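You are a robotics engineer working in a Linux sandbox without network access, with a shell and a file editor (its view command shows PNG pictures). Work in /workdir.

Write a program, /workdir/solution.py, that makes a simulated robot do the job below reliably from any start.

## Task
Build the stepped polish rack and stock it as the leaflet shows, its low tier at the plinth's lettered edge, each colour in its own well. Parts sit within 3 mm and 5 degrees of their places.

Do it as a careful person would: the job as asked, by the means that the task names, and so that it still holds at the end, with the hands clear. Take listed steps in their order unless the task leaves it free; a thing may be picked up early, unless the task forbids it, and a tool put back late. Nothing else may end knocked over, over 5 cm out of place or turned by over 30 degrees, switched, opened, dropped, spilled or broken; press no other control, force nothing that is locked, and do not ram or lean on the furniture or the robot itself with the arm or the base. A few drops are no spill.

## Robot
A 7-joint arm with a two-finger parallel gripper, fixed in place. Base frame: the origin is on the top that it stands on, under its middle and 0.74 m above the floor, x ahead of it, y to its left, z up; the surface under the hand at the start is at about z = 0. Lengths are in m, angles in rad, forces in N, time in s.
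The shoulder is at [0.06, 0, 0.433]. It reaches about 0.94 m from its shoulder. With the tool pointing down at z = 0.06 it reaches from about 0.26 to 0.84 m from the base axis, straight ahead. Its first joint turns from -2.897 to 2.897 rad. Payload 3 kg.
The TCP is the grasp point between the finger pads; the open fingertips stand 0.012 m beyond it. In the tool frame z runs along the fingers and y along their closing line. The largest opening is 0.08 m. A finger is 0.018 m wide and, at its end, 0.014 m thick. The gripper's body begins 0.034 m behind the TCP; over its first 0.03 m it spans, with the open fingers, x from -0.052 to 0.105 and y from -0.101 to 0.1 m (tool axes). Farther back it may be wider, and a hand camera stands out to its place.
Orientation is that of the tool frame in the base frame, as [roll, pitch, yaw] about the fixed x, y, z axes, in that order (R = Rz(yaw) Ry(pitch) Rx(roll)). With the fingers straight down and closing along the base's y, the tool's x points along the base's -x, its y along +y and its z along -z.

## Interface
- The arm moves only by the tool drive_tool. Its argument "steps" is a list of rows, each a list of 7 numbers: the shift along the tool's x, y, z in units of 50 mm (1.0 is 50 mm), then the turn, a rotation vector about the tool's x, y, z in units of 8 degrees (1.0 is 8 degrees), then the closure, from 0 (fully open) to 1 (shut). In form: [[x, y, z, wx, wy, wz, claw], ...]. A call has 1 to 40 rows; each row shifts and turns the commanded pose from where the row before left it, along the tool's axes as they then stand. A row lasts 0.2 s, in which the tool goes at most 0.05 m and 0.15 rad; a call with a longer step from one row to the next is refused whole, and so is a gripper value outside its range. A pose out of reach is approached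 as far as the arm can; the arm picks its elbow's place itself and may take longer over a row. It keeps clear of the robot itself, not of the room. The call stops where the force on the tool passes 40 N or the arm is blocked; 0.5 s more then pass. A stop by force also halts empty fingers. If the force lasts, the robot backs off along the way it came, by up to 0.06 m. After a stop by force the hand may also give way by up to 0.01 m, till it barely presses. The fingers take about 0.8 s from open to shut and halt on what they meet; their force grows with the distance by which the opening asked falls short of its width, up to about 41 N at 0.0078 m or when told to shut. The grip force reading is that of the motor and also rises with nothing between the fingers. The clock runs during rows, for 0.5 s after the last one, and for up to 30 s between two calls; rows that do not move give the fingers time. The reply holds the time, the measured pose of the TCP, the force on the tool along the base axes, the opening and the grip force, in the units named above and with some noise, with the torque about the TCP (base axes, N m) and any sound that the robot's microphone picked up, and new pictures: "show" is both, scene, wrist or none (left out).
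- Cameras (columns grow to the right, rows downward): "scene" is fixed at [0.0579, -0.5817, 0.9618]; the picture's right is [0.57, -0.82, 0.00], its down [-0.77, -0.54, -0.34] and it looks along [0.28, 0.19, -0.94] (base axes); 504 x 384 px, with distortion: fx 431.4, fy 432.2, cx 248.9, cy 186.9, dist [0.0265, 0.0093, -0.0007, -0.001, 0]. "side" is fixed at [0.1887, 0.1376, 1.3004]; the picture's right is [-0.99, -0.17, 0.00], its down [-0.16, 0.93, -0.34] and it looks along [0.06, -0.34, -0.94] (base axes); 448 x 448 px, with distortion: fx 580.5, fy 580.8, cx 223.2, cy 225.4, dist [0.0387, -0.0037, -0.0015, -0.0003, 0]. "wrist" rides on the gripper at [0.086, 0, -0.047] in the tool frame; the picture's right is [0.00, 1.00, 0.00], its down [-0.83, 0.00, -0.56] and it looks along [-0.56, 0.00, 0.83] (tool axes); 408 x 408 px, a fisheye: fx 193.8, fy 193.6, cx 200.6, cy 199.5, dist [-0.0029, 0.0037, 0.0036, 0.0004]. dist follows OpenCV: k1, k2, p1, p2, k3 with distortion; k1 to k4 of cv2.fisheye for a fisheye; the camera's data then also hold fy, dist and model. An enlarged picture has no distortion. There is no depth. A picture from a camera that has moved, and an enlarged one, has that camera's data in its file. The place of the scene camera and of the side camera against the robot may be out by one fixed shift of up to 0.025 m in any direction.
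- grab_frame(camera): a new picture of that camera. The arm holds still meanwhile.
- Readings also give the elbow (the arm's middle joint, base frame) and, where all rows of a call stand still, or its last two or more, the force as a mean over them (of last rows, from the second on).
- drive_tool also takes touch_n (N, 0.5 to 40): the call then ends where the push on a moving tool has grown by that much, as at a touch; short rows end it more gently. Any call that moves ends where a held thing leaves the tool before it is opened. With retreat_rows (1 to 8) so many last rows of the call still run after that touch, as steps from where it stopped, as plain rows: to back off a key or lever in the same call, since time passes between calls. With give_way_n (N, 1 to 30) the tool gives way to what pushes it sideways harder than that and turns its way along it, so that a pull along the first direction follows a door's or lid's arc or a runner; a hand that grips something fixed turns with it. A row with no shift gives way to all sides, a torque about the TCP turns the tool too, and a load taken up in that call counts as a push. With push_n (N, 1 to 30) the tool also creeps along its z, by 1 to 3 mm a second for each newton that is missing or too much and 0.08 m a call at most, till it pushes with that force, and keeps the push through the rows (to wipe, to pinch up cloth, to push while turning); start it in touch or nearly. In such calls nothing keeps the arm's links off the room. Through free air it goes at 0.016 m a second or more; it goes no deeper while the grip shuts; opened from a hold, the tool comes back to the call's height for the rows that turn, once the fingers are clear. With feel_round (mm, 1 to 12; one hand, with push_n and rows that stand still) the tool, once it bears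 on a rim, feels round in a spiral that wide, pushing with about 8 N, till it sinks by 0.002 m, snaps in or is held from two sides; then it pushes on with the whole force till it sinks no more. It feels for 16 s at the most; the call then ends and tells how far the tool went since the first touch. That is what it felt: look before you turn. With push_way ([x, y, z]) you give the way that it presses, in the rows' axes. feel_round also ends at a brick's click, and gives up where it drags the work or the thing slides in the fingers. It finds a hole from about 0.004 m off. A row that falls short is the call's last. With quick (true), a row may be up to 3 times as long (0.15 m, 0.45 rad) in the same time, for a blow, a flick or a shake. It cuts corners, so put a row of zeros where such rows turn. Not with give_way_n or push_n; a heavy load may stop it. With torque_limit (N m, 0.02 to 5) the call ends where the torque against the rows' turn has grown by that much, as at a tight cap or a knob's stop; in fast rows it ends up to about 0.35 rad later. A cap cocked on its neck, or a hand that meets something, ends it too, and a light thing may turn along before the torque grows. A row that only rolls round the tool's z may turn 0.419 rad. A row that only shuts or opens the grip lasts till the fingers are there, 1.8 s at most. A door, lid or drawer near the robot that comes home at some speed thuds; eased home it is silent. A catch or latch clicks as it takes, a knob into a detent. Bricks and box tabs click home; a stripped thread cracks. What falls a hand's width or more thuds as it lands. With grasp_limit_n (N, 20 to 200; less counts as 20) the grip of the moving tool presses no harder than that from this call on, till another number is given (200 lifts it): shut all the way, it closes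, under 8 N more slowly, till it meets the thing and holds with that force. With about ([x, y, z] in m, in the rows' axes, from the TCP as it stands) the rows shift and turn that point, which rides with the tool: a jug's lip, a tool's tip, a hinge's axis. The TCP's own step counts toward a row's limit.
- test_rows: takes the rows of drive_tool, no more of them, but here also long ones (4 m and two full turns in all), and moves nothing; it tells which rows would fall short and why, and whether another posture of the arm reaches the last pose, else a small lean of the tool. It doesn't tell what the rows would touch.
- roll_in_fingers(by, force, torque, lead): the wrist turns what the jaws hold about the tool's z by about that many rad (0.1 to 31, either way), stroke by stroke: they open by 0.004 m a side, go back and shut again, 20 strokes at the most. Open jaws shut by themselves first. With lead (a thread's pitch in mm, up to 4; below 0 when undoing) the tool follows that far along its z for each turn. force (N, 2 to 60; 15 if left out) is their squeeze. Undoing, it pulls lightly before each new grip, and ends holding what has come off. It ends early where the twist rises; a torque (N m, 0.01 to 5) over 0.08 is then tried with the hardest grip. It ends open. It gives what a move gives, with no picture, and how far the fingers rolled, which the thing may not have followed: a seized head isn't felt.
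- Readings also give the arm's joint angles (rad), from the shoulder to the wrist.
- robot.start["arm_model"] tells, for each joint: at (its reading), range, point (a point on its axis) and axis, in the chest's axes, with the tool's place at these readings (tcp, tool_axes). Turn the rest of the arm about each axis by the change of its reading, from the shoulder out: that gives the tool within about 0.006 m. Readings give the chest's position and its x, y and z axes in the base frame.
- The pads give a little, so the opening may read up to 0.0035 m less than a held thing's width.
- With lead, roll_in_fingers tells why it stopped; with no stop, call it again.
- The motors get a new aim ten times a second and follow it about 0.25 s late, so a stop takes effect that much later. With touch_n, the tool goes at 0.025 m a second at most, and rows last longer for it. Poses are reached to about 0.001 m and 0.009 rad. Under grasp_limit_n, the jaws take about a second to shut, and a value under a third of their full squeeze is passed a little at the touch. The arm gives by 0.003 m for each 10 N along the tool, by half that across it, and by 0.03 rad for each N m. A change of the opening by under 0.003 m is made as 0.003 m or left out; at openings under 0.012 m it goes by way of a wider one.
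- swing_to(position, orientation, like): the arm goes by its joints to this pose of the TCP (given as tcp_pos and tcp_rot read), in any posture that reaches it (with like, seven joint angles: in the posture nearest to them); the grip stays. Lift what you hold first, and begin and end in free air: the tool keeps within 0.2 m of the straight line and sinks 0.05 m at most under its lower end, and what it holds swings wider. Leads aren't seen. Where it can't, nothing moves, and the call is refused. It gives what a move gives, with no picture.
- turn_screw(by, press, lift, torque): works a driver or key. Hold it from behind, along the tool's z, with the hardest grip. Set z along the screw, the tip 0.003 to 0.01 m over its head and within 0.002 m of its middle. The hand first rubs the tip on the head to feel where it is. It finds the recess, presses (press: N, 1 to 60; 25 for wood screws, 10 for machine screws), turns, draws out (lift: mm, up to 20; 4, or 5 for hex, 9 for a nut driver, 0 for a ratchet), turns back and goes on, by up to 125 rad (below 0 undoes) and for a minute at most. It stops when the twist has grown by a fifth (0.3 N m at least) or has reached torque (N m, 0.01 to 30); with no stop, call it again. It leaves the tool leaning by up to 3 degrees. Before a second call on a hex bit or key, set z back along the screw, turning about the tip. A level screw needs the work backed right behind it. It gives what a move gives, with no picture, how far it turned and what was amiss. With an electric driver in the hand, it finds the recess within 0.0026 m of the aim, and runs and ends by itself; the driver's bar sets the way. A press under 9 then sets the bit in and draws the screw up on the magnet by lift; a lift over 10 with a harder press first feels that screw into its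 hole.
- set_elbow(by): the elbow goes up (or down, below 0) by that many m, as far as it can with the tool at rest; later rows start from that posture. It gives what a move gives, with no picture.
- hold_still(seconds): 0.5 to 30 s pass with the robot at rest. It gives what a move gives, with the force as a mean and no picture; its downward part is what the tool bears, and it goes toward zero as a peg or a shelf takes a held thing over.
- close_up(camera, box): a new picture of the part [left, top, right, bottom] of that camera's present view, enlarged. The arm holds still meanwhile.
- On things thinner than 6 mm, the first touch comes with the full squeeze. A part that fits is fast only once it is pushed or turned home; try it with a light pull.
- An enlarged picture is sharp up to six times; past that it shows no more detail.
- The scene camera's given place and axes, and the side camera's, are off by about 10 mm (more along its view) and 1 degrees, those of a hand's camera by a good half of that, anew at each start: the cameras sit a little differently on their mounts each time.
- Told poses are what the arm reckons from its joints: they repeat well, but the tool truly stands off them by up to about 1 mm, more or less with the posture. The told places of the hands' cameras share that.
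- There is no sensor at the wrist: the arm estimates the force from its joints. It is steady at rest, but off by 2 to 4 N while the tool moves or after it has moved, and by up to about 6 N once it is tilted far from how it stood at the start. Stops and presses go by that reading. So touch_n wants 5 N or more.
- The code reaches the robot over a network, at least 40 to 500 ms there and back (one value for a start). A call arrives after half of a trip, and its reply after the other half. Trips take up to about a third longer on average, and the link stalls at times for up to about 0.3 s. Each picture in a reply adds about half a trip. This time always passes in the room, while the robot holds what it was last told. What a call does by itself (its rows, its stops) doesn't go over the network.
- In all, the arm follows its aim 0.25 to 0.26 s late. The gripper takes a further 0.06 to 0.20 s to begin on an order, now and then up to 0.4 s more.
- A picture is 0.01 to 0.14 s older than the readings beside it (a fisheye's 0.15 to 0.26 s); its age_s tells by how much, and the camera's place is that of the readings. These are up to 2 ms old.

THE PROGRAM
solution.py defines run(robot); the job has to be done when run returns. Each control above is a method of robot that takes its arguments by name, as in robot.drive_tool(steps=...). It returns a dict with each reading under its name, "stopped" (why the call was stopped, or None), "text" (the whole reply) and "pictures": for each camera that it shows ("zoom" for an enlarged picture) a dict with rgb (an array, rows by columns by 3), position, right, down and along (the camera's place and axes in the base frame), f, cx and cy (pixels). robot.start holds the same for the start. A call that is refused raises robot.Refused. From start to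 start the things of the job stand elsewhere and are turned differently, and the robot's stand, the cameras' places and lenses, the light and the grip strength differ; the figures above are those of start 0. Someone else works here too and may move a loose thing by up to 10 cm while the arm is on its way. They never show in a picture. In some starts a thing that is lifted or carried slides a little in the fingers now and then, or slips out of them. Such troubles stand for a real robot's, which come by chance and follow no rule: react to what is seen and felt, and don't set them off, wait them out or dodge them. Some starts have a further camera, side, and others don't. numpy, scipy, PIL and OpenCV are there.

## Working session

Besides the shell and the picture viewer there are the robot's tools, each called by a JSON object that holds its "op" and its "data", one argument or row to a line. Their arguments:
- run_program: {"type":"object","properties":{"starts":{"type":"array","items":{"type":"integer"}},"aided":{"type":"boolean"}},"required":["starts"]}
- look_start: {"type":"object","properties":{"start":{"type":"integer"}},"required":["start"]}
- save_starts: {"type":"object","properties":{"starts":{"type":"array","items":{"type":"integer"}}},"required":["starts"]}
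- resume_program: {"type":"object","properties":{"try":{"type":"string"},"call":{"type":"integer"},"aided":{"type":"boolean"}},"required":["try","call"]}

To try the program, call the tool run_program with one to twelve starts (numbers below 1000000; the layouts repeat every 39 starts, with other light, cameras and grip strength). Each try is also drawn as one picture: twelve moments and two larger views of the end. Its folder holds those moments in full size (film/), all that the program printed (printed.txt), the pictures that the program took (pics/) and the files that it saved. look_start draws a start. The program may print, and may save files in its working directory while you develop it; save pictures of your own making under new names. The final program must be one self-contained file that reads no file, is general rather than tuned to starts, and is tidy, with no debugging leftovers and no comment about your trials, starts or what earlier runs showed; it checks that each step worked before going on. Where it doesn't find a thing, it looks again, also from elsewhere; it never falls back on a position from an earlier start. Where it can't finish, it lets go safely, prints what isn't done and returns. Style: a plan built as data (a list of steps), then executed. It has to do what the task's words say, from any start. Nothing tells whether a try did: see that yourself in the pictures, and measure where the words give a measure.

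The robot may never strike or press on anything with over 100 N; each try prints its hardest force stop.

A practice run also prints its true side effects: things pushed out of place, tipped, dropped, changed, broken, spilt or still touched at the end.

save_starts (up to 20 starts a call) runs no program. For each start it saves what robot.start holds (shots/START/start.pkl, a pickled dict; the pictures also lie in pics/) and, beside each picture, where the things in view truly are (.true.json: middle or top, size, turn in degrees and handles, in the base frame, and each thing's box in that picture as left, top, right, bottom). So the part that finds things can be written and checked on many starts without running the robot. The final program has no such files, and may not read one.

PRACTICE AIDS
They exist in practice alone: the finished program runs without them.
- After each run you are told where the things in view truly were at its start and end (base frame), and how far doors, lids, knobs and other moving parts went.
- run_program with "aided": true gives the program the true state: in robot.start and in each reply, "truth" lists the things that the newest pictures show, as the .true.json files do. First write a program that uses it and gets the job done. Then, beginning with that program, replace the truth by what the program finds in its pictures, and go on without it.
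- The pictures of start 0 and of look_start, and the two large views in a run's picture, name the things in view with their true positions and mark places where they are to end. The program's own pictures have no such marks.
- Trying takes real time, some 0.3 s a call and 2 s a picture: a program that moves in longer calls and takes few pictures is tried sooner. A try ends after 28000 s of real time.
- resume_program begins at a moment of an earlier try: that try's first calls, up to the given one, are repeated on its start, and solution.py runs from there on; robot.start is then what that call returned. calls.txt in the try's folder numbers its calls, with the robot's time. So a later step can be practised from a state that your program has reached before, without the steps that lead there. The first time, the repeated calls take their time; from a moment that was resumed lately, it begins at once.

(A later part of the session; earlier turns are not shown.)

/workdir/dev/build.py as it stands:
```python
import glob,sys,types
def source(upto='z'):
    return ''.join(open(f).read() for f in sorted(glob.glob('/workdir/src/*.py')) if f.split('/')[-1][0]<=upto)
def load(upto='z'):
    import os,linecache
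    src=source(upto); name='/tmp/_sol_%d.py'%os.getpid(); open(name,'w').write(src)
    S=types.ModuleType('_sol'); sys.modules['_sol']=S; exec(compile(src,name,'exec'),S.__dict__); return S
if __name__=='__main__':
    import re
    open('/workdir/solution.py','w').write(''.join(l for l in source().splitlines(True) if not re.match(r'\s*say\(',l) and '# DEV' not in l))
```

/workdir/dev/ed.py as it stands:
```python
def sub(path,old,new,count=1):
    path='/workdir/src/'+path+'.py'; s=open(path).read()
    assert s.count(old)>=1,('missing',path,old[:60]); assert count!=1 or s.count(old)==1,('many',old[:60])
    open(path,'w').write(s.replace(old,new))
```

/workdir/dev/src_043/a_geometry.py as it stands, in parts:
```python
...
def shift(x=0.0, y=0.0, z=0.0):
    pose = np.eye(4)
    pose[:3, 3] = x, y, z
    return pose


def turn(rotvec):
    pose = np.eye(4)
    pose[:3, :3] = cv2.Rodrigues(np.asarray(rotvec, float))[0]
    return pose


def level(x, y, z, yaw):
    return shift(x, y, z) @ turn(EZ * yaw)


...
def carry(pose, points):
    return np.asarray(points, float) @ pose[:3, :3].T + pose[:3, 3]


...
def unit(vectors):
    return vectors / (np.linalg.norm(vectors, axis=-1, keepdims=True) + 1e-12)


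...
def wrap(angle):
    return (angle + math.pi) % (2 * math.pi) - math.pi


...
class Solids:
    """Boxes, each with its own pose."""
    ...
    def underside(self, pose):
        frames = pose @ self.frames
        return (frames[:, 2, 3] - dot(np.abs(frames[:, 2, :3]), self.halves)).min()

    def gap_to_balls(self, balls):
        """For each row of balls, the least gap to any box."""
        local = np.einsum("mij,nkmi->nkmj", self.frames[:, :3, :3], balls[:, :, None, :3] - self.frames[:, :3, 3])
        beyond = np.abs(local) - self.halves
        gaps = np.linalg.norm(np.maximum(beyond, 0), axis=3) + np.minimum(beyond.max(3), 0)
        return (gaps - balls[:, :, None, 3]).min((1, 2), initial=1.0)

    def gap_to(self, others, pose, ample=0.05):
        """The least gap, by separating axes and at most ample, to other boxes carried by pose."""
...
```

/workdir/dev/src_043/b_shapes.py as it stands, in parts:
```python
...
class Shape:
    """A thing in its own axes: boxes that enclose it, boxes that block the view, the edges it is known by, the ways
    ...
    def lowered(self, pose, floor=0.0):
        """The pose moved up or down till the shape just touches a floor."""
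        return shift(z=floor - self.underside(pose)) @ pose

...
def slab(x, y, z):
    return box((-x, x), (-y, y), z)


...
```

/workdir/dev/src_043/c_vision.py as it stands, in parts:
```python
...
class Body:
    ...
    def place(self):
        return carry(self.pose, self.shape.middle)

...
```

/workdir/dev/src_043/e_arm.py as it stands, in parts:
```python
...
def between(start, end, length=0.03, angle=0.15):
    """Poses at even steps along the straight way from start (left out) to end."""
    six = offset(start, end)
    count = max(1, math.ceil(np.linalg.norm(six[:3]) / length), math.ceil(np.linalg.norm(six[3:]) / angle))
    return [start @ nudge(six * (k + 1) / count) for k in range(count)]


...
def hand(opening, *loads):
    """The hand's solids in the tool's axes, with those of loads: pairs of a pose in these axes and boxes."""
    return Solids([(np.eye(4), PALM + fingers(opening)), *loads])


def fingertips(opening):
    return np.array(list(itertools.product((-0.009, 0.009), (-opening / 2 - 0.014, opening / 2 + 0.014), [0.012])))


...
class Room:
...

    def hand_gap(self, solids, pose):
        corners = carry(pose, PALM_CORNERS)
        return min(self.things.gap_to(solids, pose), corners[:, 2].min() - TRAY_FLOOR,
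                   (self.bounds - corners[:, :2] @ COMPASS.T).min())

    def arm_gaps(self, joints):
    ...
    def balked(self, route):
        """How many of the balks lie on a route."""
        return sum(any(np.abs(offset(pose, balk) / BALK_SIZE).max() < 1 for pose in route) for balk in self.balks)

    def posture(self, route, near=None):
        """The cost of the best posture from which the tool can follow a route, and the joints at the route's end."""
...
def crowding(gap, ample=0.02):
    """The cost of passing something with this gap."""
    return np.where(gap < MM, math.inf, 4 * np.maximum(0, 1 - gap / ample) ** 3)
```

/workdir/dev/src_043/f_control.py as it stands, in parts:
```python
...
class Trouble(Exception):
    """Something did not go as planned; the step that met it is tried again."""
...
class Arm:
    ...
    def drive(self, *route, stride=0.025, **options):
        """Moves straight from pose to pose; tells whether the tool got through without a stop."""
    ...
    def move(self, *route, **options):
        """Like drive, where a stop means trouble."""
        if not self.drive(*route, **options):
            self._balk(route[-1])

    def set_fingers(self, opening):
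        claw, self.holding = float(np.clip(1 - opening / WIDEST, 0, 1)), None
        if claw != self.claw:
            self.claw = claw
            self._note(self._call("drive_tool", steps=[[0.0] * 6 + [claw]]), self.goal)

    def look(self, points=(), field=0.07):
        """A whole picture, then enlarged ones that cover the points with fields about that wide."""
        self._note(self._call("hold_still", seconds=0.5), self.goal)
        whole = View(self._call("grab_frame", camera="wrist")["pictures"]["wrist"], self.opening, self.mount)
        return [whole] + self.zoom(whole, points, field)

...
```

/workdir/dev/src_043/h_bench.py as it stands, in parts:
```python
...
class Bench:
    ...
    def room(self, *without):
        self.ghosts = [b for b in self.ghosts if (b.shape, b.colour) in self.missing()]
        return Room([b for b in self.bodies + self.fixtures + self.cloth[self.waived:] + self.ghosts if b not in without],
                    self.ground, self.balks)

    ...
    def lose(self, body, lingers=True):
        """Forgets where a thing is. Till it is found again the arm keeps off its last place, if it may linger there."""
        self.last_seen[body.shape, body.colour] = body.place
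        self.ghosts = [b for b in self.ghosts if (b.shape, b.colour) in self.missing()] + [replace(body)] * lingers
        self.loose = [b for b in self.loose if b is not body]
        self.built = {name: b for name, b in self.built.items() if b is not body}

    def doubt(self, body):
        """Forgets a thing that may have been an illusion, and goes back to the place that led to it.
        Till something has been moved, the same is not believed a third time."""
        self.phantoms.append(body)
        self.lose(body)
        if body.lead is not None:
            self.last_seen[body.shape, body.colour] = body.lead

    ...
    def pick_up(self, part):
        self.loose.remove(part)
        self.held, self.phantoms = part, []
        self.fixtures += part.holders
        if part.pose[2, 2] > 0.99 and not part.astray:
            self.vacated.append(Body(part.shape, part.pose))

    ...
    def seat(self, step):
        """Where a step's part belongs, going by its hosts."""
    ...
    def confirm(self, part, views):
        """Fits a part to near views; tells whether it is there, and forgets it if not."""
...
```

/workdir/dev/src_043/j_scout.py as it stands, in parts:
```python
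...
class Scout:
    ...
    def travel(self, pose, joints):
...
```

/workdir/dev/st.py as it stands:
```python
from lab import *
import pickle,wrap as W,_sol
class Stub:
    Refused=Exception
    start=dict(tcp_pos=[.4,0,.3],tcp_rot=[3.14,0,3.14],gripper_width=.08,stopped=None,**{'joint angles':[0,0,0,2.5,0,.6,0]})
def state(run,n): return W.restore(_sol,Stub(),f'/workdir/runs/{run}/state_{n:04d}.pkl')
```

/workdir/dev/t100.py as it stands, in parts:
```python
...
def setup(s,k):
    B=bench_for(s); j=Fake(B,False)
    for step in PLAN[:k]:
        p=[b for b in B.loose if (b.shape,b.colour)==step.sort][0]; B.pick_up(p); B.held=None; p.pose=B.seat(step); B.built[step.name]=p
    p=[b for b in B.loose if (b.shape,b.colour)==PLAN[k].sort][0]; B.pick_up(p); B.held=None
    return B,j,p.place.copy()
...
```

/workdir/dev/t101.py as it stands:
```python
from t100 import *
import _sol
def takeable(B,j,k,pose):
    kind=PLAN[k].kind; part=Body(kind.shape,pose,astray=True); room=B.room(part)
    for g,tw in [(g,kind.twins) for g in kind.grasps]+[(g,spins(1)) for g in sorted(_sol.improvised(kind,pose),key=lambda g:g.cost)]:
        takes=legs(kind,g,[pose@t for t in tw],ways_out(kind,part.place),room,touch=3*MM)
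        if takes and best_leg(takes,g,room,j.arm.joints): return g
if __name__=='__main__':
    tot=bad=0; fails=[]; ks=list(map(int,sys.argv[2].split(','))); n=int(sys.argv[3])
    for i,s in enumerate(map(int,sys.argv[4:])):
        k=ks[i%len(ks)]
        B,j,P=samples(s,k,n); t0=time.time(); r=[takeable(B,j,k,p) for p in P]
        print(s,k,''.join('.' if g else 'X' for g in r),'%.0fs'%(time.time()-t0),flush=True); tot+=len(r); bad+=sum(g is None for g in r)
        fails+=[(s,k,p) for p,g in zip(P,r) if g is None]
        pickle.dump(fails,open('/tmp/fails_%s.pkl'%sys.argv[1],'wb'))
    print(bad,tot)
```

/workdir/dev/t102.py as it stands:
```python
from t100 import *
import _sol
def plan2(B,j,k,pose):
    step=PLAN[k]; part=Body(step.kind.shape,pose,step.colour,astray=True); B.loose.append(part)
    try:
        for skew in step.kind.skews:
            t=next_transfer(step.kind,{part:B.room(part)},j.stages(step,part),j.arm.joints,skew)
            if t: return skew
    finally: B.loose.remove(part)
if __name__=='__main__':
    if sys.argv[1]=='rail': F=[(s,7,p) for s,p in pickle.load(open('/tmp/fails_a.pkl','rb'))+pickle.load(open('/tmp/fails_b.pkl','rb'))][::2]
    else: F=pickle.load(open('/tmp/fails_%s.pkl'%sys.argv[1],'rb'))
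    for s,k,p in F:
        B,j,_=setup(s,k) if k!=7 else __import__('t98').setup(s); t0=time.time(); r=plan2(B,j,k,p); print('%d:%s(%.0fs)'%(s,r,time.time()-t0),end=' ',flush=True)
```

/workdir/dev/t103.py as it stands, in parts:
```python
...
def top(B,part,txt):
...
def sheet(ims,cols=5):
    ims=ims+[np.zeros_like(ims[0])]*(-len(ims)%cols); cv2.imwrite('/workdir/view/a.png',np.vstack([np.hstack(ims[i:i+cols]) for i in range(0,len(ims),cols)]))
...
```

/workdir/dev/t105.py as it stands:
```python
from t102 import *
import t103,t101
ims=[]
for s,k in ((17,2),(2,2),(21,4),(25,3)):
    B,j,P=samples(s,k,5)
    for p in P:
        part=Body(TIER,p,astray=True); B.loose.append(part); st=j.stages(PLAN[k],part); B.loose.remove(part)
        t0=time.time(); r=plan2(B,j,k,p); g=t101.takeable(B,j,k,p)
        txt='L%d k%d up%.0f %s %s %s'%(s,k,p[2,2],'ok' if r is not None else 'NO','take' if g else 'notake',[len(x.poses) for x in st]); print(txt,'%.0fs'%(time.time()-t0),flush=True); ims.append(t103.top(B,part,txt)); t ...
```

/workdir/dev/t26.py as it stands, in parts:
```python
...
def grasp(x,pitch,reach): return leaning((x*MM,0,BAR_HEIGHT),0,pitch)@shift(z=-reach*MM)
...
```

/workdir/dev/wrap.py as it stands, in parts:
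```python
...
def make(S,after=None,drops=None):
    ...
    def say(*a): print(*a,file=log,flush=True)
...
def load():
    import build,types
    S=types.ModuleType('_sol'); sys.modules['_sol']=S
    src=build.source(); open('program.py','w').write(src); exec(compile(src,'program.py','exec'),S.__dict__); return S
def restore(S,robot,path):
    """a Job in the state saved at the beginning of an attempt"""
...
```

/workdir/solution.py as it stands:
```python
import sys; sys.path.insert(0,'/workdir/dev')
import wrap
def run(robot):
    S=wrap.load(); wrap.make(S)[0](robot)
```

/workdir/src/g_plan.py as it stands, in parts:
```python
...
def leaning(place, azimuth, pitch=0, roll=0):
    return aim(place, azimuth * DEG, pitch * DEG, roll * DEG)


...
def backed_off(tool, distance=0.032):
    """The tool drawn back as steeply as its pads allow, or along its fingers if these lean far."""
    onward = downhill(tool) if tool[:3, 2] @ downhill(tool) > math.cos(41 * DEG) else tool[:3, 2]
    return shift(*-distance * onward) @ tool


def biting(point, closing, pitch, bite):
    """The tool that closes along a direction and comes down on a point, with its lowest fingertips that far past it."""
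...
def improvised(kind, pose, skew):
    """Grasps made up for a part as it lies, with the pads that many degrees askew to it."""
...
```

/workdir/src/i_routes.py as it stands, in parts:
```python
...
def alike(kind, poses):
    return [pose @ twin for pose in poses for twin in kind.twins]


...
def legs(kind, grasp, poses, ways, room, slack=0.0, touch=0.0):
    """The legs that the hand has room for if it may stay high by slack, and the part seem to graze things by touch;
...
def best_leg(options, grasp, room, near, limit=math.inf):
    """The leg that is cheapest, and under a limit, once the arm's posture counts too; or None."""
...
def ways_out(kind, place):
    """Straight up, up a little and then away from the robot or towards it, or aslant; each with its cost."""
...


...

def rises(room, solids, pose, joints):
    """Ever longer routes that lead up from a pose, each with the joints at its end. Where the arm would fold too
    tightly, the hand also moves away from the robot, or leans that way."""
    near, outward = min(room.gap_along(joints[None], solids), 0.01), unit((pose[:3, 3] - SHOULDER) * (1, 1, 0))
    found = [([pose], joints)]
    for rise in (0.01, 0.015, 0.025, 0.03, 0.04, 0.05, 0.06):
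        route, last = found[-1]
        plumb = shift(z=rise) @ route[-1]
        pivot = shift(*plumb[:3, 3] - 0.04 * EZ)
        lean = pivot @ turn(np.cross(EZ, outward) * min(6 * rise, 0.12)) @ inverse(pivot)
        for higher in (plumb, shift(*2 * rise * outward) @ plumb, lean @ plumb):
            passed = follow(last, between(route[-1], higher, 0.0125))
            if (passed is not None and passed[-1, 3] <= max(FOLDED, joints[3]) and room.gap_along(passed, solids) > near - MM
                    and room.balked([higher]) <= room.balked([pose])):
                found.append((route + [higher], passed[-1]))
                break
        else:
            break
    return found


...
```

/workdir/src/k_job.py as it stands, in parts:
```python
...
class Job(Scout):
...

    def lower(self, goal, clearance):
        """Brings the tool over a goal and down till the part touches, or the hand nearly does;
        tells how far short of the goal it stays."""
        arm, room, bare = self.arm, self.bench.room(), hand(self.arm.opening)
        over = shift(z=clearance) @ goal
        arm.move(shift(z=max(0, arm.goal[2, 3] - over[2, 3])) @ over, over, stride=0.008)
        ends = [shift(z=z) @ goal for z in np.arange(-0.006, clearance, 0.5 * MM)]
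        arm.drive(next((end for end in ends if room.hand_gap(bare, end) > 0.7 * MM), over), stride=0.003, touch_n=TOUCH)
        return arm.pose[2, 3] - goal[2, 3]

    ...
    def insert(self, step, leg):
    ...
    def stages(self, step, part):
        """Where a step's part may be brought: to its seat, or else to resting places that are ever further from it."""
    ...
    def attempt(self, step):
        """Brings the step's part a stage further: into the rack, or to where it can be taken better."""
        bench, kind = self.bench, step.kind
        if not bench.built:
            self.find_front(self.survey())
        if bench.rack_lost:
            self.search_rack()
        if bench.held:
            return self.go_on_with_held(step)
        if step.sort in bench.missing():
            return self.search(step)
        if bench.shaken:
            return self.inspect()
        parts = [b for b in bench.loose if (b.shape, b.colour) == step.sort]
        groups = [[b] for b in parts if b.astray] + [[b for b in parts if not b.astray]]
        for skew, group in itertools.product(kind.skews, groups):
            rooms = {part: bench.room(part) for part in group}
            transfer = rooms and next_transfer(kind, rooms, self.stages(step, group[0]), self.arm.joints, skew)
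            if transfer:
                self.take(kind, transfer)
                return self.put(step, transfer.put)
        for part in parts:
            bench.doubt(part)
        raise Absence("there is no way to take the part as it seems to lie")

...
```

```bash
cd /workdir/dev; sed -i 's/_sol.improvised(kind,pose)/_sol.improvised(kind,pose,0)/' t101.py; cat > t106.py <<'E'
from t102 import *
# bottles lying against the plinth, all round it
for s in (19,12,2,9,27):
  B,j,_=setup(s,14); pl=B.built['plinth'].pose; out=''
  for x,y,yaw in [(sx*(PLINTH_X+.0145),y,a) for sx in (1,-1) for y in (-.05,0,.03,.06) for a in (0,)]+[(x,sy*(PLINTH_Y+.0145),90) for sy in (1,-1) for x in (-.07,0,.07)]:
    pose=BOTTLE.lowered(pl@level(x,y,0,yaw*DEG)@BOTTLE.rests[1]@shift(*-BOTTLE.middle)); part=Body(BOTTLE,pose,astray=True); room=B.room(part)
    if room.things.gap_to(BOTTLE.body,pose)<0: out+='  ov'; continue
    best=(-99,0)
    for sign in (1,-1):
      for pitch in range(-40,56,2):
        for bite in (2.5,5,9):
            tool=biting(carry(pose,(0,0,CAP_TOP/2)),sign*pose[:3,2],pitch,bite*MM); g=min(room.hand_gap(hand(.0793),t) for t in (tool,backed_off(tool),shift(z=.02)@tool,shift(z=.04)@tool))
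            best=max(best,(round(g*1000,1),pitch,bite))
    import t101
    out+='  %s%s'%(best,'' if t101.takeable(B,j,14,pose) else 'X')
  print(s,out,flush=True)
E
rm -f ../view/a.png; export OMP_NUM_THREADS=1; (timeout 200 python3 t106.py > /tmp/o1.txt 2>&1 &  timeout 200 python3 t105.py > /tmp/o2.txt 2>&1; wait); sed 's/np.float64//g' /tmp/o1.txt; cat /tmp/o2.txt
```

```text
19   ((10.2), 44, 2.5)  ((10.2), 44, 2.5)  ((2.4), 52, 2.5)X  ((2.4), 52, 2.5)X  ((10.2), 44, 2.5)  ((10.2), 44, 2.5)  ((2.4), 52, 2.5)X  ((2.4), 52, 2.5)X  ((-9.5), 42, 2.5)X  ((-5.9), 44, 9)X  ((1.4), 48, 2.5)X  ((7.9), -28, 2.5)  ((10.2), 44, 2.5)  ((10.2), 44, 2.5)
12   ((10.2), 44, 2.5)  ((10.2), 44, 2.5)  ((2.1), -30, 5)X  ((2.1), -30, 5)X  ((10.2), 44, 2.5)  ((10.2), 44, 2.5)  ((2.4), 52, 2.5)X  ((2.4), 52, 2.5)X  ((5.0), -30, 2.5)  ((-10.9), 40, 9)X  ((-10.9), 40, 9)X  ((10.2), 44, 2.5)  ((10.2), 44, 2.5)  ((10.2), 44, 2.5)
2   ((8.1), 30, 5)X  ((-0.4), 32, 2.5)X  ((-14.4), 28, 2.5)X  ((-14.7), 32, 5)X  ((10.2), 44, 2.5)  ((10.2), 44, 2.5)  ((2.4), 52, 2.5)X  ((2.4), 52, 2.5)X  ((5.1), 50, 2.5)  ((6.0), -28, 5)  ((5.1), 50, 2.5)  ((7.9), -28, 2.5)  ((-8.6), 30, 2.5)X  ((7.9), -28, 2.5)
9   ((-7.5), -4, 9)X  ((10.2), 44, 2.5)  ((2.4), 52, 2.5)X  ((2.4), 52, 2.5)X  ((6.5), -20, 2.5)  ((-3.0), -26, 5)X  ((-9.5), -24, 2.5)X  ((-18.4), 28, 2.5)X  ((-7.8), -20, 2.5)X  ((1.0), -24, 5)X  ((-8.2), -34, 5)X  ((10.2), 44, 2.5)  ((10.2), 44, 2.5)  ((-13.9), 2, 5)X
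27   ((10.2), 44, 2.5)  ((10.2), 44, 2.5)  ((2.1), -30, 2.5)X  ((2.1), -30, 2.5)X  ((10.2), 44, 2.5)  ((10.2), 44, 2.5)  ((2.4), 52, 2.5)X  ((-1.4), 50, 2.5)X  ((5.0), -30, 2.5)  ((-8.4), 44, 2.5)X  ((-9.4), 42, 9)X  ((-5.8), 14, 2.5)X  ((-12.3), 16, 2.5)X  ((3.2), -20, 2.5)X
L17 k2 up0 NO take [1, 2, 12, 10] 6s
L17 k2 up0 NO notake [1, 2, 12, 10] 6s
L17 k2 up1 NO take [1, 2, 12, 10] 11s
L17 k2 up0 NO notake [1, 2, 12, 10] 8s
L17 k2 up1 NO notake [1, 2, 12, 10] 2s
L2 k2 up-1 NO notake [1, 2, 12, 10] 5s
L2 k2 up0 NO take [1, 2, 12, 10] 45s
L2 k2 up-1 NO notake [1, 2, 12, 10] 5s
L2 k2 up0 NO notake [1, 2, 12, 10] 4s
L2 k2 up0 NO take [1, 2, 12, 10] 46s
L21 k4 up0 ok take [1, 14, 56, 42] 2s
```

```bash
cd /workdir/dev; python3 - <<'E'
from ed import sub
sub('g_plan','(0, 14, -14, 29, -28, -33, 37, 45)','(0, 14, -14, 29, -27, -30, -33, 37, 45, 52)')
E
cat > res2.py <<'E'
"""res2.py RUN:N 'python lines run with S, job, P (steps by name), force(kind,skew)'"""
import sys
run,n=sys.argv[1].split(':')
body=''.join('        '+l+'\n' for l in sys.argv[2].splitlines())
open('/workdir/solution.py','w').write(f'''import sys,pickle; sys.path.insert(0,'/workdir/dev')
import wrap, numpy as np
def run(robot):
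    S=wrap.load()
    def go(r):
        job=wrap.restore(S,r,'/workdir/runs/{run}/state_{int(n):04d}.pkl'); P={{s.name:s for s in S.PLAN}}
        def force(kind,skew,pinches=None):
            old,take=(kind.skews,kind.pinches),job.take; kind.skews=(skew,)+old[0]; kind.pinches=pinches or old[1]
            def once(k,t):
                kind.skews,kind.pinches=old; job.take=take; S.say('   FORCED excess %.1f'%(t.grasp.excess*1000)); take(k,t)
            job.take=once
{body}    wrap.make(S,go)[0](robot)
''')
E
python3 res2.py 043_start204:320 'job.perform(P["rail of the top tier"])
force(S.BOTTLES,45); job.perform(P["teal bottle"])'; grep -n "STEP" ../runs/043_start204/log.txt | sed -n 8,16p
```

```text
334:STEP top tier #172 t=342
355:STEP rail of the low tier #204 t=386
417:STEP rail of the middle tier #244 t=428
448:STEP rail of the middle tier #258 t=448
653:STEP rail of the middle tier #277 t=506
664:STEP rail of the middle tier #286 t=520
713:STEP rail of the top tier #320 t=560
715:STEP rail of the top tier #320 t=560
912:STEP rail of the top tier #341 t=623
```

{"op": "resume_program", "data": {
  "try": "043_start204",
  "call": 320,
  "aided": true
}}

```text
start 204: the program ran to its end; ended at 699 s after 42 calls; force stops 0; side effects: none; picture: runs/044_start204/film.png
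truly, at the start (base frame, m): rack plinth middle [0.339, -0.2, 0.01], turned -164.0 degrees; stepped side middle [0.402, 0.06, 0.066], turned -180.0 degrees; stepped side middle [0.452, 0.06, 0.066], turned -180.0 degrees; rack tier middle [0.2, 0.058, 0.016], turned -90.0 degrees; guard rail middle [0.382, -0.464, 0.026], turned -90.0 degrees; gel polish middle [0.062, -0.427, 0.034], turned 80.0 degrees; gel polish middle [0.321, -0.514, 0.042], turned -2.0 degrees; gel polish middle [0.242, -0.408, 0.042], turned 152.0 degrees; rack tier middle [0.272, 0.041, 0.016], turned 91.0 degrees; guard rail middle [0.417, -0.464, 0.026], turned -90.0 degrees; gel polish middle [0.268, -0.531, 0.042], turned -90.0 degrees; gel polish middle [0.11, -0.429, 0.014], turned -67.0 degrees; gel polish middle [0.325, -0.464, 0.042], turned -90.0 degrees; rack tier middle [0.348, 0.059, 0.016], turned -90.0 degrees; guard rail middle [0.453, -0.464, 0.026], turned -90.0 degrees; gel polish middle [0.255, -0.466, 0.042], turned 53.0 degrees
truly, at the end (base frame, m): rack plinth middle [0.339, -0.2, 0.01], turned -164.0 degrees; stepped side middle [0.421, -0.177, 0.065], turned -165.0 degrees; stepped side middle [0.258, -0.223, 0.065], turned -165.0 degrees; rack tier middle [0.353, -0.248, 0.119], turned -164.0 degrees; guard rail middle [0.323, -0.136, 0.063], turned 16.0 degrees; gel polish middle [0.062, -0.427, 0.034], turned 80.0 degrees; gel polish middle [0.321, -0.514, 0.042], turned -2.0 degrees; gel polish middle [0.242, -0.408, 0.042], turned 152.0 degrees; rack tier middle [0.339, -0.2, 0.084], turned -164.0 degrees; guard rail middle [0.361, -0.32, 0.003], turned -178.0 degrees; gel polish middle [0.268, -0.531, 0.042], turned -90.0 degrees; gel polish middle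 [0.11, -0.429, 0.014], turned -67.0 degrees; gel polish middle [0.325, -0.464, 0.042], turned -90.0 degrees; rack tier middle [0.327, -0.151, 0.049], turned -164.0 degrees; guard rail middle [0.334, -0.185, 0.098], turned -164.0 degrees; gel polish middle [0.255, -0.466, 0.042], turned 53.0 degrees
rail of the top tier: there is no way to take the part as it seems to lie
rail of the top tier: there is no way to take the part as it seems to lie
```

```bash
cd /workdir/dev; cat > t107.py <<'E'
from lab import *
import st,time,_sol,collections
J=st.state('043_start204',320); B=J.bench; kind=RAILS
r=[b for b in B.loose if b.shape is RAIL][0]; print(r.pose, r.astray)
room=B.room(r); step=PLAN[7]; stages=J.stages(step,r); print([len(s.poses) for s in stages])
for skew in (0,12,24,35,45):
  c=collections.Counter(); best=[]
  for g in improvised(RAILS,r.pose,skew):
    tool=r.pose@g.pose; bare=hand(g.opening)
    gp=min(room.hand_gap(bare,tool),room.hand_gap(bare,backed_off(tool)))
    c['all']+=1; best.append((round(gp*1000,1),np.round(g.pose[:3,3]*1000).tolist(),np.round(tool[:3,2],2).tolist()))
    if gp<MM: continue
    c['room']+=1
    takes=legs(kind,g,[r.pose],ways_out(kind,r.place),room,touch=3*MM)
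    if not takes: continue
    c['legs']+=1
    t=best_leg(takes,g,room,J.arm.joints)
    if not t: continue
    c['arm']+=1
    puts=legs(kind,g.settled,alike(kind,stages[1].poses),stages[1].ways,room,stages[1].slack)
    if puts: c['put']+=1
  print(skew,dict(c),sorted(best)[-3:])
E
OMP_NUM_THREADS=1 python3 t107.py
```

```text
Traceback (most recent call last):
  File "/workdir/dev/t107.py", line 4, in <module>
    r=[b for b in B.loose if b.shape is RAIL][0]; print(r.pose, r.astray)
      ~~~~~~~~~~~~~~~~~~~~~~~~~~~~~~~~~~~~~~~^^^
IndexError: list index out of range
```

```bash
cd /workdir/dev; ls ../runs/044_start204/; grep -E "STEP|examined|PRINT" ../runs/044_start204/log.txt; sed -i "s/J=st.state('043_start204',320)/J=st.state('043_start204',286)/; s/r=\[b for b in B.loose if b.shape is RAIL\]\[0\]/r=[b for b in B.loose if b.shape is RAIL and b.astray][0]; p=[b for b in B.loose if b.shape is RAIL and not b.astray][0]; B.pick_up(p); B.held=None; p.pose=B.seat(PLAN[6]); B.built[PLAN[6].name]=p/" t107.py; OMP_NUM_THREADS=1 python3 t107.py
```

```text
calls.pkl
calls.txt
film
film.png
fits.pkl
log.txt
pics
printed.txt
program.py
solution.py
state_0000.pkl
state_0021.pkl
state_0042.pkl
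STEP rail of the top tier #0 t=0
   examined [ 360.91 -318.99    3.04] [ 0.   -1.   -0.04] 0.73 747
STEP rail of the top tier #21 t=622
PRINT rail of the top tier: there is no way to take the part as it seems to lie
STEP rail of the top tier #21 t=622
   examined [ 361.2  -318.82    2.91] [ 0.    1.   -0.02] 0.74 418
STEP rail of the top tier #42 t=699
PRINT rail of the top tier: there is no way to take the part as it seems to lie
[[-1.   -0.    0.03  0.36]
 [-0.03  0.04 -1.   -0.3 ]
 [ 0.   -1.   -0.04  0.  ]
 [ 0.    0.    0.    1.  ]] True
[1, 45]
0 {'all': 598} [(np.float64(0.3), [70.0, -13.0, 22.0], [-0.01, 0.45, -0.89]), (np.float64(0.3), [70.0, -13.0, 24.0], [-0.01, 0.45, -0.89]), (np.float64(0.3), [70.0, -13.0, 25.0], [-0.01, 0.45, -0.89])]
12 {'all': 1026} [(np.float64(-0.1), [-69.0, -13.0, 24.0], [0.08, 0.45, -0.89]), (np.float64(0.0), [-69.0, -14.0, 26.0], [0.08, 0.45, -0.89]), (np.float64(0.0), [-69.0, -13.0, 25.0], [0.08, 0.45, -0.89])]
24 {'all': 960, 'room': 9} [(np.float64(5.0), [-68.0, -12.0, 25.0], [0.18, 0.45, -0.87]), (np.float64(6.0), [-68.0, -14.0, 26.0], [0.18, 0.45, -0.87]), (np.float64(6.0), [-68.0, -12.0, 26.0], [0.18, 0.45, -0.87])]
35 {'all': 812} [(np.float64(-2.1), [-66.0, -14.0, 26.0], [0.33, 0.5, -0.8]), (np.float64(-2.1), [-66.0, -12.0, 26.0], [0.33, 0.5, -0.8]), (np.float64(0.4), [-47.0, -12.0, 37.0], [-0.41, 0.27, -0.87])]
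45 {'all': 702} [(np.float64(-11.1), [-51.0, -12.0, 38.0], [0.33, 0.35, -0.87]), (np.float64(-11.1), [51.0, -12.0, 38.0], [-0.35, 0.33, -0.87]), (np.float64(-9.7), [23.0, -11.0, 36.0], [-0.18, 0.17, -0.97])]
```

```bash
cd /workdir/dev; cat > t108.py <<'E'
from lab import *
import st,time,_sol,collections,t103
J=st.state('043_start204',286); B=J.bench; kind=RAILS
r=[b for b in B.loose if b.shape is RAIL and b.astray][0]; p=[b for b in B.loose if b.shape is RAIL and not b.astray][0]; B.pick_up(p); B.held=None; p.pose=B.seat(PLAN[6]); B.built[PLAN[6].name]=p
room=B.room(r); t103.sheet([cv2.resize(t103.top(B,r,''),None,fx=2,fy=2)],1)
for skew in (0,12,24,35):
  out=[]
  for g in improvised(RAILS,r.pose,skew):
    tool=r.pose@g.pose; bare=hand(g.opening)
    if tool[0,3]<.41: continue
    gaps=sorted((round(min(Solids([(b.pose,b.shape.solids)]).gap_to(bare,t) for t in (tool,backed_off(tool)))*1000),b.shape.name+b.colour) for b in B.bodies+B.fixtures if b is not r)
    out.append((min(gaps[0][0],round(carry(tool,PALM_CORNERS)[:,2].min()*1000-8)),np.round(tool[:3,3]*1000).tolist(),np.round(tool[:3,2],2).tolist(),np.round(tool[:3,0],2).tolist(),gaps[:3]))
  print(skew)
  for o in sorted(out)[::-1][:12:2]: print('  ',o)
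E
rm -f ../view/a.png; OMP_NUM_THREADS=1 python3 t108.py
```

```text
0
   (-4, [431.0, -310.0, 13.0], [-0.0, 0.0, -1.0], [0.03, -1.0, 0.0], [(-4, 'leaflet'), (0, 'tier'), (7, 'side')])
   (-4, [431.0, -317.0, 13.0], [-0.0, -0.0, -1.0], [0.03, -1.0, 0.0], [(-4, 'leaflet'), (7, 'tier'), (13, 'side')])
   (-4, [431.0, -319.0, 13.0], [-0.0, -0.0, -1.0], [0.03, -1.0, 0.0], [(-4, 'leaflet'), (9, 'tier'), (15, 'side')])
   (-5, [431.0, -315.0, 12.0], [-0.0, -0.0, -1.0], [0.03, -1.0, 0.0], [(-5, 'leaflet'), (5, 'tier'), (11, 'side')])
   (-5, [431.0, -318.0, 12.0], [-0.0, 0.0, -1.0], [0.03, -1.0, 0.0], [(-5, 'leaflet'), (8, 'tier'), (14, 'side')])
   (-6, [431.0, -304.0, 13.0], [-0.0, 0.0, -1.0], [0.03, -1.0, 0.0], [(-6, 'tier'), (-4, 'leaflet'), (1, 'side')])
12
   (0, [430.0, -321.0, 16.0], [0.09, 0.48, -0.87], [0.15, 0.86, 0.48], [(0, 'leaflet'), (2, 'tier'), (5, 'side')])
   (0, [430.0, -323.0, 16.0], [0.09, 0.48, -0.87], [0.15, 0.86, 0.48], [(0, 'leaflet'), (4, 'tier'), (6, 'side')])
   (0, [430.0, -324.0, 16.0], [0.09, 0.48, -0.87], [0.15, 0.86, 0.48], [(0, 'leaflet'), (5, 'tier'), (7, 'side')])
   (0, [430.0, -325.0, 16.0], [0.09, 0.48, -0.87], [0.15, 0.86, 0.48], [(0, 'leaflet'), (6, 'tier'), (8, 'bushings')])
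   (-1, [431.0, -320.0, 15.0], [0.04, 0.24, -0.97], [-0.17, -0.96, -0.24], [(-1, 'leaflet'), (5, 'tier'), (15, 'bushings')])
   (-1, [431.0, -322.0, 15.0], [0.04, 0.24, -0.97], [-0.17, -0.96, -0.24], [(-1, 'leaflet'), (7, 'tier'), (15, 'bushings')])
24
   (6, [429.0, -324.0, 16.0], [0.18, 0.45, -0.87], [0.33, 0.81, 0.48], [(6, 'tier'), (8, 'bushings'), (8, 'bushings')])
   (5, [429.0, -323.0, 16.0], [0.18, 0.45, -0.87], [0.33, 0.81, 0.48], [(5, 'tier'), (7, 'side'), (8, 'bushings')])
   (4, [429.0, -322.0, 16.0], [0.18, 0.45, -0.87], [0.33, 0.81, 0.48], [(4, 'tier'), (7, 'side'), (8, 'bushings')])
   (2, [429.0, -320.0, 16.0], [0.18, 0.45, -0.87], [0.33, 0.81, 0.48], [(2, 'tier'), (6, 'side'), (8, 'bushings')])
   (2, [410.0, -336.0, 15.0], [-0.56, 0.23, -0.8], [-0.74, 0.3, 0.6], [(2, 'tier'), (3, 'side'), (8, 'bushings')])
   (0, [428.0, -311.0, 15.0], [0.23, 0.56, -0.8], [0.3, 0.74, 0.6], [(0, 'tier'), (3, 'bushings'), (6, 'side')])
35
   (-2, [427.0, -325.0, 16.0], [0.33, 0.5, -0.8], [0.44, 0.67, 0.6], [(-2, 'tier'), (2, 'bushings'), (2, 'bushings')])
   (-3, [427.0, -324.0, 16.0], [0.33, 0.5, -0.8], [0.44, 0.67, 0.6], [(-3, 'tier'), (2, 'bushings'), (3, 'bushings')])
   (-4, [427.0, -323.0, 16.0], [0.33, 0.5, -0.8], [0.44, 0.67, 0.6], [(-4, 'tier'), (2, 'bushings'), (4, 'bushings')])
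   (-5, [431.0, -304.0, 13.0], [-0.0, 0.0, -1.0], [0.6, -0.8, 0.0], [(-5, 'tier'), (-1, 'leaflet'), (3, 'side')])
   (-6, [427.0, -321.0, 16.0], [0.33, 0.5, -0.8], [0.44, 0.67, 0.6], [(-6, 'tier'), (2, 'bushings'), (5, 'bushings')])
   (-7, [427.0, -326.0, 16.0], [0.39, 0.59, -0.71], [0.39, 0.59, 0.71], [(-7, 'bottleblack'), (-6, 'bushings'), (0, 'bushings')])
```

View /workdir/view/a.png

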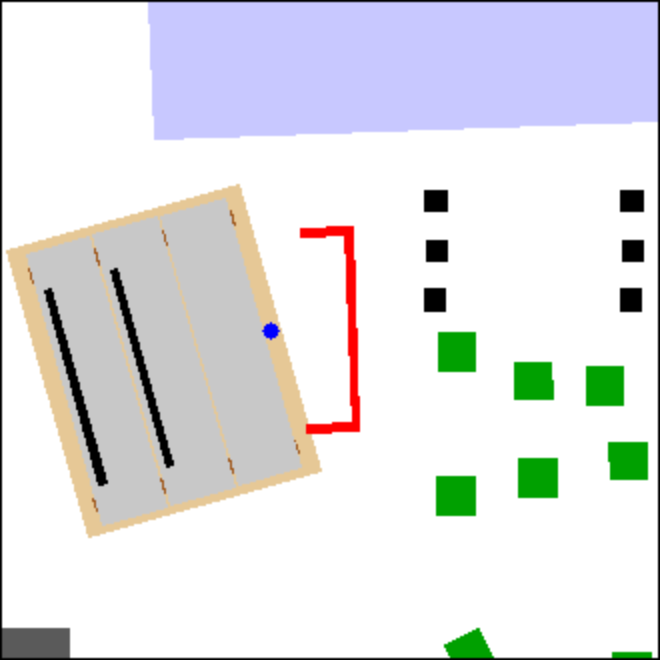

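```bash
cd /workdir/dev; cp -r ../src src_044; cat > e1.py <<'E'
from ed import sub
sub('i_routes','''def rises(room,''','''def openings(kind, part, room):
    """Level shifts that would take a fallen part to where it can be pinched; those that leave the most choice first."""
    grasps = [(hand(grasp.opening), part.pose @ grasp.pose) for grasp in improvised(kind, part.pose, 0)][::3]
    core, found = Solids([(part.pose, kind.shape.screens)]), []
    axes = [sign * unit(axis * (1, 1, 0)) for axis in part.pose[:3, :3].T for sign in (1, -1) if abs(axis[2]) < 0.7]
    for axis, veer in itertools.product(axes, (0, 12, -12, 25, -25)):
        for length in np.arange(0.015, 0.125, 0.015):
            way = turn(EZ * veer * DEG) @ shift(*length * axis) @ turn(-EZ * veer * DEG)
            if room.things.gap_to(core, way) < -2 * MM or room.inside(carry(way, part.place)) < 0.18:
                break
            choice = sum(room.hand_gap(bare, way @ tool) > 0.006 for bare, tool in grasps)
            if choice:
                found.append((12 * length + abs(veer) / 25 - math.log(choice), way))
    return [way for _, way in sorted(found, key=lambda pair: pair[0])]


def fingertip_starts(part, onward):
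    """Poses of the tool, each after its cost, from which the shut fingers soon meet a part as they go onward."""
    own, bare, floor = Solids([(part.pose, part.shape.solids)]), hand(0), part.shape.underside(part.pose)
    height = floor + 0.6 * (part.place[2] - floor)
    for aside in (0, 0.009, -0.009):
        line = (*part.place[:2], height) + aside * np.cross(EZ, onward) + np.arange(-0.14, 0.1, 0.003)[:, None] * onward
        clear = own.gap_to_balls(np.c_[line, np.full(len(line), 0.011)][:, None]) > 0
        for spot, azimuth, pitch in itertools.product(line[:-1][clear[:-1] & ~clear[1:]], range(0, 360, 15), (0, 15, -15, 30, -27, 45)):
            tool = leaning(spot - 0.009 * onward, azimuth, pitch) @ shift(z=-0.012)
            tool[2, 3] += height - carry(tool, fingertips(0))[:, 2].min()
            if all(own.gap_to(bare, backed_off(tool, distance)) > MM for distance in (0, 0.01, 0.032)):
                yield (pitch / 30) ** 2 + 60 * abs(aside), tool


def best_push(kind, part, room, near):
    """How the shut fingers can slide a fallen part to where it can be pinched: the tool's route from above it, and the
    joints to begin with; or None."""
    bare = hand(0)
    for way in openings(kind, part, room):
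        onward, options = unit(way[:3, 3]), []
        for cost, start in fingertip_starts(part, onward):
            end = shift(*0.008 * onward) @ way @ start
            route = [shift(z=0.03) @ backed_off(start), backed_off(start), start, end, backed_off(end)]
            if room.hand_gap(bare, start) > 2 * MM and not room.balked([start]):
                least = min(room.hand_gap(bare, pose) for pose in route + between(start, end, 0.012))
                options.append((cost + float(crowding(least - MM, 0.012)), route))
        for cost, route in sorted(options, key=lambda option: option[0])[:12]:
            strained, joints = room.posture(route[::-1], near)
            if cost + strained < math.inf:
                return route, joints
    return None


def rises(room,''')
sub('e_arm','''    def hand_gap(self, solids, pose):
        corners = carry(pose, PALM_CORNERS)
        return min(self.things.gap_to(solids, pose), corners[:, 2].min() - TRAY_FLOOR,
                   (self.bounds - corners[:, :2] @ COMPASS.T).min())
''','''    def inside(self, points):
        """How far the points all lie within the bounds."""
        return (self.bounds - points[..., :2] @ COMPASS.T).min()

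    def hand_gap(self, solids, pose):
        corners = carry(pose, PALM_CORNERS)
        return min(self.things.gap_to(solids, pose), corners[:, 2].min() - TRAY_FLOOR, self.inside(corners))
''')
sub('k_job','''    def lower(self, goal, clearance):''','''    def push(self, kind, part, route, joints):
        """Slides a fallen part along with the shut fingers; it counts as lost till it is seen again."""
        arm, bench, (hover, over, start, end, _) = self.arm, self.bench, route
        arm.set_fingers(0)
        self.travel(hover, joints)
        bench.balks.append(start)
        if not bench.confirm(part, arm.look(carry(part.pose, kind.marks), 0.08)):
            raise Trouble("the part is not where it was")
        arm.move(over)
        if not (arm.drive(backed_off(start, 0.012), stride=0.005, touch_n=TOUCH) and arm.drive(start, stride=0.002, touch_n=TOUCH)):
            raise Trouble("the fingers met something")
        arm.drive(end, stride=0.004, touch_n=TOUCH)
        part.pose = shift(*(arm.goal - start)[:3, 3]) @ part.pose
        bench.lose(part)
        back = shift(*0.003 * unit((start - end)[:3, 3])) @ arm.goal
        arm.move(back, backed_off(back), stride=0.01)

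    def lower(self, goal, clearance):''')
sub('k_job','''        for part in parts:
            bench.doubt(part)
''','''        for part in (part for part in parts if part.astray or part.lean > 0.1):
            if pushing := best_push(kind, part, bench.room(part), self.arm.joints):
                self.push(kind, part, *pushing)
                raise Trouble("the part had to be pushed to where it can be taken")
        for part in parts:
            bench.doubt(part)
''')
E
python3 e1.py; rm e1.py; cat > t109.py <<'E'
from t102 import *
import st,t103,t98
def cases():
    J=st.state('043_start204',286); B=J.bench
    r=[b for b in B.loose if b.shape is RAIL and b.astray][0]; p=[b for b in B.loose if b.shape is RAIL and not b.astray][0]; B.pick_up(p); B.held=None; p.pose=B.seat(PLAN[6]); B.built[PLAN[6].name]=p; B.loose.remove(r)
    if sys.argv[1]=='0': yield B,J,7,r.pose
    F=pickle.load(open('/tmp/fails_hard.pkl','rb'))
    for i in ((1,3,4,5,7,9),(11,13,14,15,16,18,19))[int(sys.argv[1])]:
        s,k,p=F[i]; B,j,_=setup(s,k) if k!=7 else t98.setup(s); yield B,j,k,p
ims=[]
for B,j,k,p in cases():
    kind=PLAN[k].kind; part=Body(kind.shape,p,astray=True); t0=time.time(); room=B.room(); r=best_push(kind,part,room,j.arm.joints)
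    if r:
        ro=r[0]; way=(ro[3]-ro[2])[:3,3]; g=min(room.hand_gap(hand(0),q) for q in ro+between(ro[2],ro[3],.01))
        B.fixtures+=[Body(Shape('x',kind.shape.solids),shift(*way)@p),Body(Shape('plinth',[slab(.004,.004,(0,.01))]),ro[2]@shift(z=.012)),Body(Shape('side',[slab(.002,.1,(0,.001))]),ro[2]@shift(z=-.05))]
        txt='%.0f mm gap %.0f tilt %.0f'%(np.linalg.norm(way)*1000,g*1000,math.acos(-ro[2][2,2])/DEG)
    else: txt='none of %d'%len(openings(kind,part,room))
    print(txt,'%.0fs'%(time.time()-t0),flush=True); ims.append(t103.top(B,part,txt)); pickle.dump(ims,open('/tmp/ims%s.pkl'%sys.argv[1],'wb'))
E
rm -f ../view/a.png; export OMP_NUM_THREADS=1; (timeout 170 python3 t109.py 0 > /tmp/o1.txt 2>&1 &  timeout 170 python3 t109.py 1 > /tmp/o2.txt 2>&1; wait); cat /tmp/o1.txt /tmp/o2.txt; python3 -c "
import t103,pickle
t103.sheet(pickle.load(open('/tmp/ims0.pkl','rb'))+pickle.load(open('/tmp/ims1.pkl','rb')))"
```

```text
38 mm gap 11 tilt 15 11s
none of 5 12s
none of 23 37s
none of 25 40s
23 mm gap 7 tilt 15 6s
53 mm gap 10 tilt 15 12s
38 mm gap 2 tilt 15 14s
none of 35 21s
none of 24 20s
none of 0 3s
none of 0 3s
none of 0 3s
none of 28 38s
128 mm gap 6 tilt 27 11s
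```

View /workdir/view/a.png

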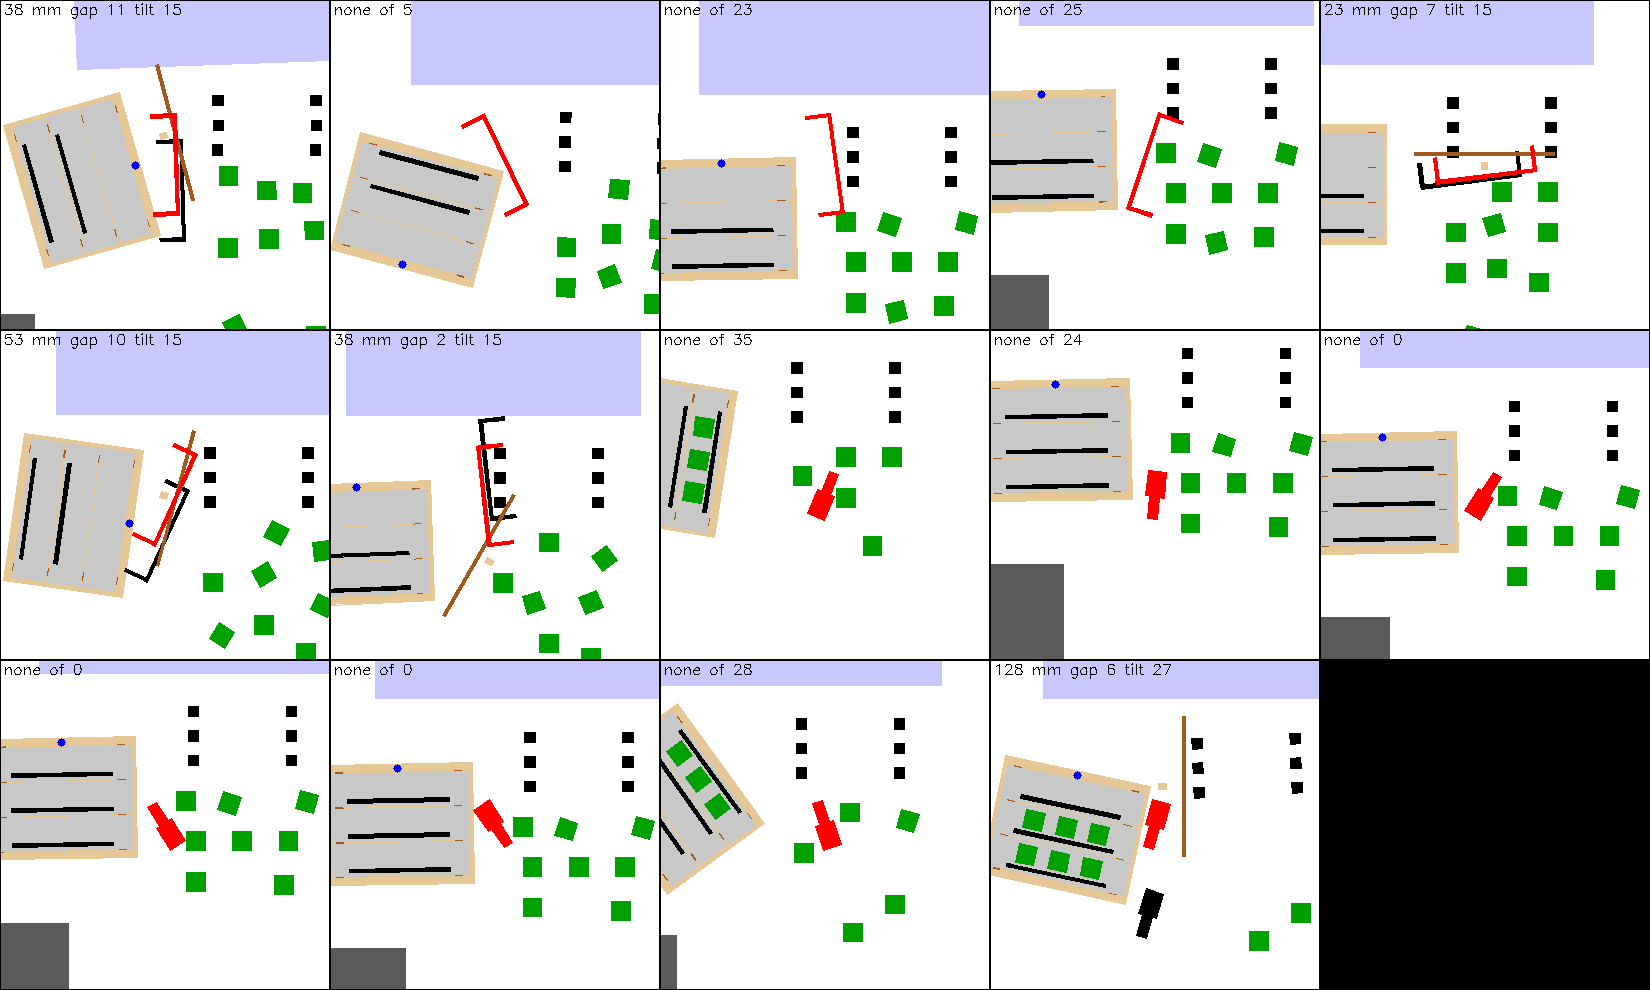

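```bash
cd /workdir/dev; cat > e1.py <<'E'
from ed import sub
sub('i_routes','''    for aside in (0, 0.009, -0.009):
''','''    for aside in (0, 0.009, -0.009, 0.016, -0.016):
''')
sub('i_routes','''        clear = own.gap_to_balls(np.c_[line, np.full(len(line), 0.011)][:, None]) > 0
        for spot, azimuth, pitch in itertools.product(line[:-1][clear[:-1] & ~clear[1:]], range(0, 360, 15), (0, 15, -15, 30, -27, 45)):
''','''        gaps = own.gap_to_balls(np.c_[line, np.full(len(line), 0.011)][:, None])
        head_on = (gaps[:-1] > 0) & (gaps[1:] <= 0) & (np.diff(gaps) < -0.0025)
        for spot, azimuth, pitch in itertools.product(line[:-1][head_on], range(0, 360, 15), (0, 15, -15, 30, -27, 45)):
''')
sub('i_routes','soon meet a part as they go onward.','soon meet a part head on as they go onward.')
sub('i_routes','''            if all(own.gap_to(bare, backed_off(tool, distance)) > MM for distance in (0, 0.01, 0.032)):
''','''            if room.hand_gap(bare, tool) > 2 * MM and all(own.gap_to(bare, backed_off(tool, distance)) > MM for distance in (0, 0.01, 0.032)):
''')
sub('i_routes','def fingertip_starts(part, onward):','def fingertip_starts(part, room, onward):')
sub('i_routes','fingertip_starts(part, onward):\n            end','fingertip_starts(part, room, onward):\n            end')
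sub('i_routes','if room.hand_gap(bare, start) > 2 * MM and not room.balked([start]):','if not room.balked([start]):')
E
python3 e1.py; rm e1.py; rm -f ../view/a.png; export OMP_NUM_THREADS=1; (timeout 170 python3 t109.py 0 > /tmp/o1.txt 2>&1 &  timeout 170 python3 t109.py 1 > /tmp/o2.txt 2>&1; wait); cat /tmp/o1.txt /tmp/o2.txt; python3 -c "
import t103,pickle
t103.sheet(pickle.load(open('/tmp/ims0.pkl','rb'))+pickle.load(open('/tmp/ims1.pkl','rb'))[-3:])"
```

```text
none of 30 34s
none of 5 11s
none of 23 35s
none of 25 33s
none of 18 15s
none of 31 32s
none of 35 15s
none of 24 21s
none of 0 3s
none of 0 3s
none of 0 3s
none of 28 35s
128 mm gap 7 tilt 27 12s
```

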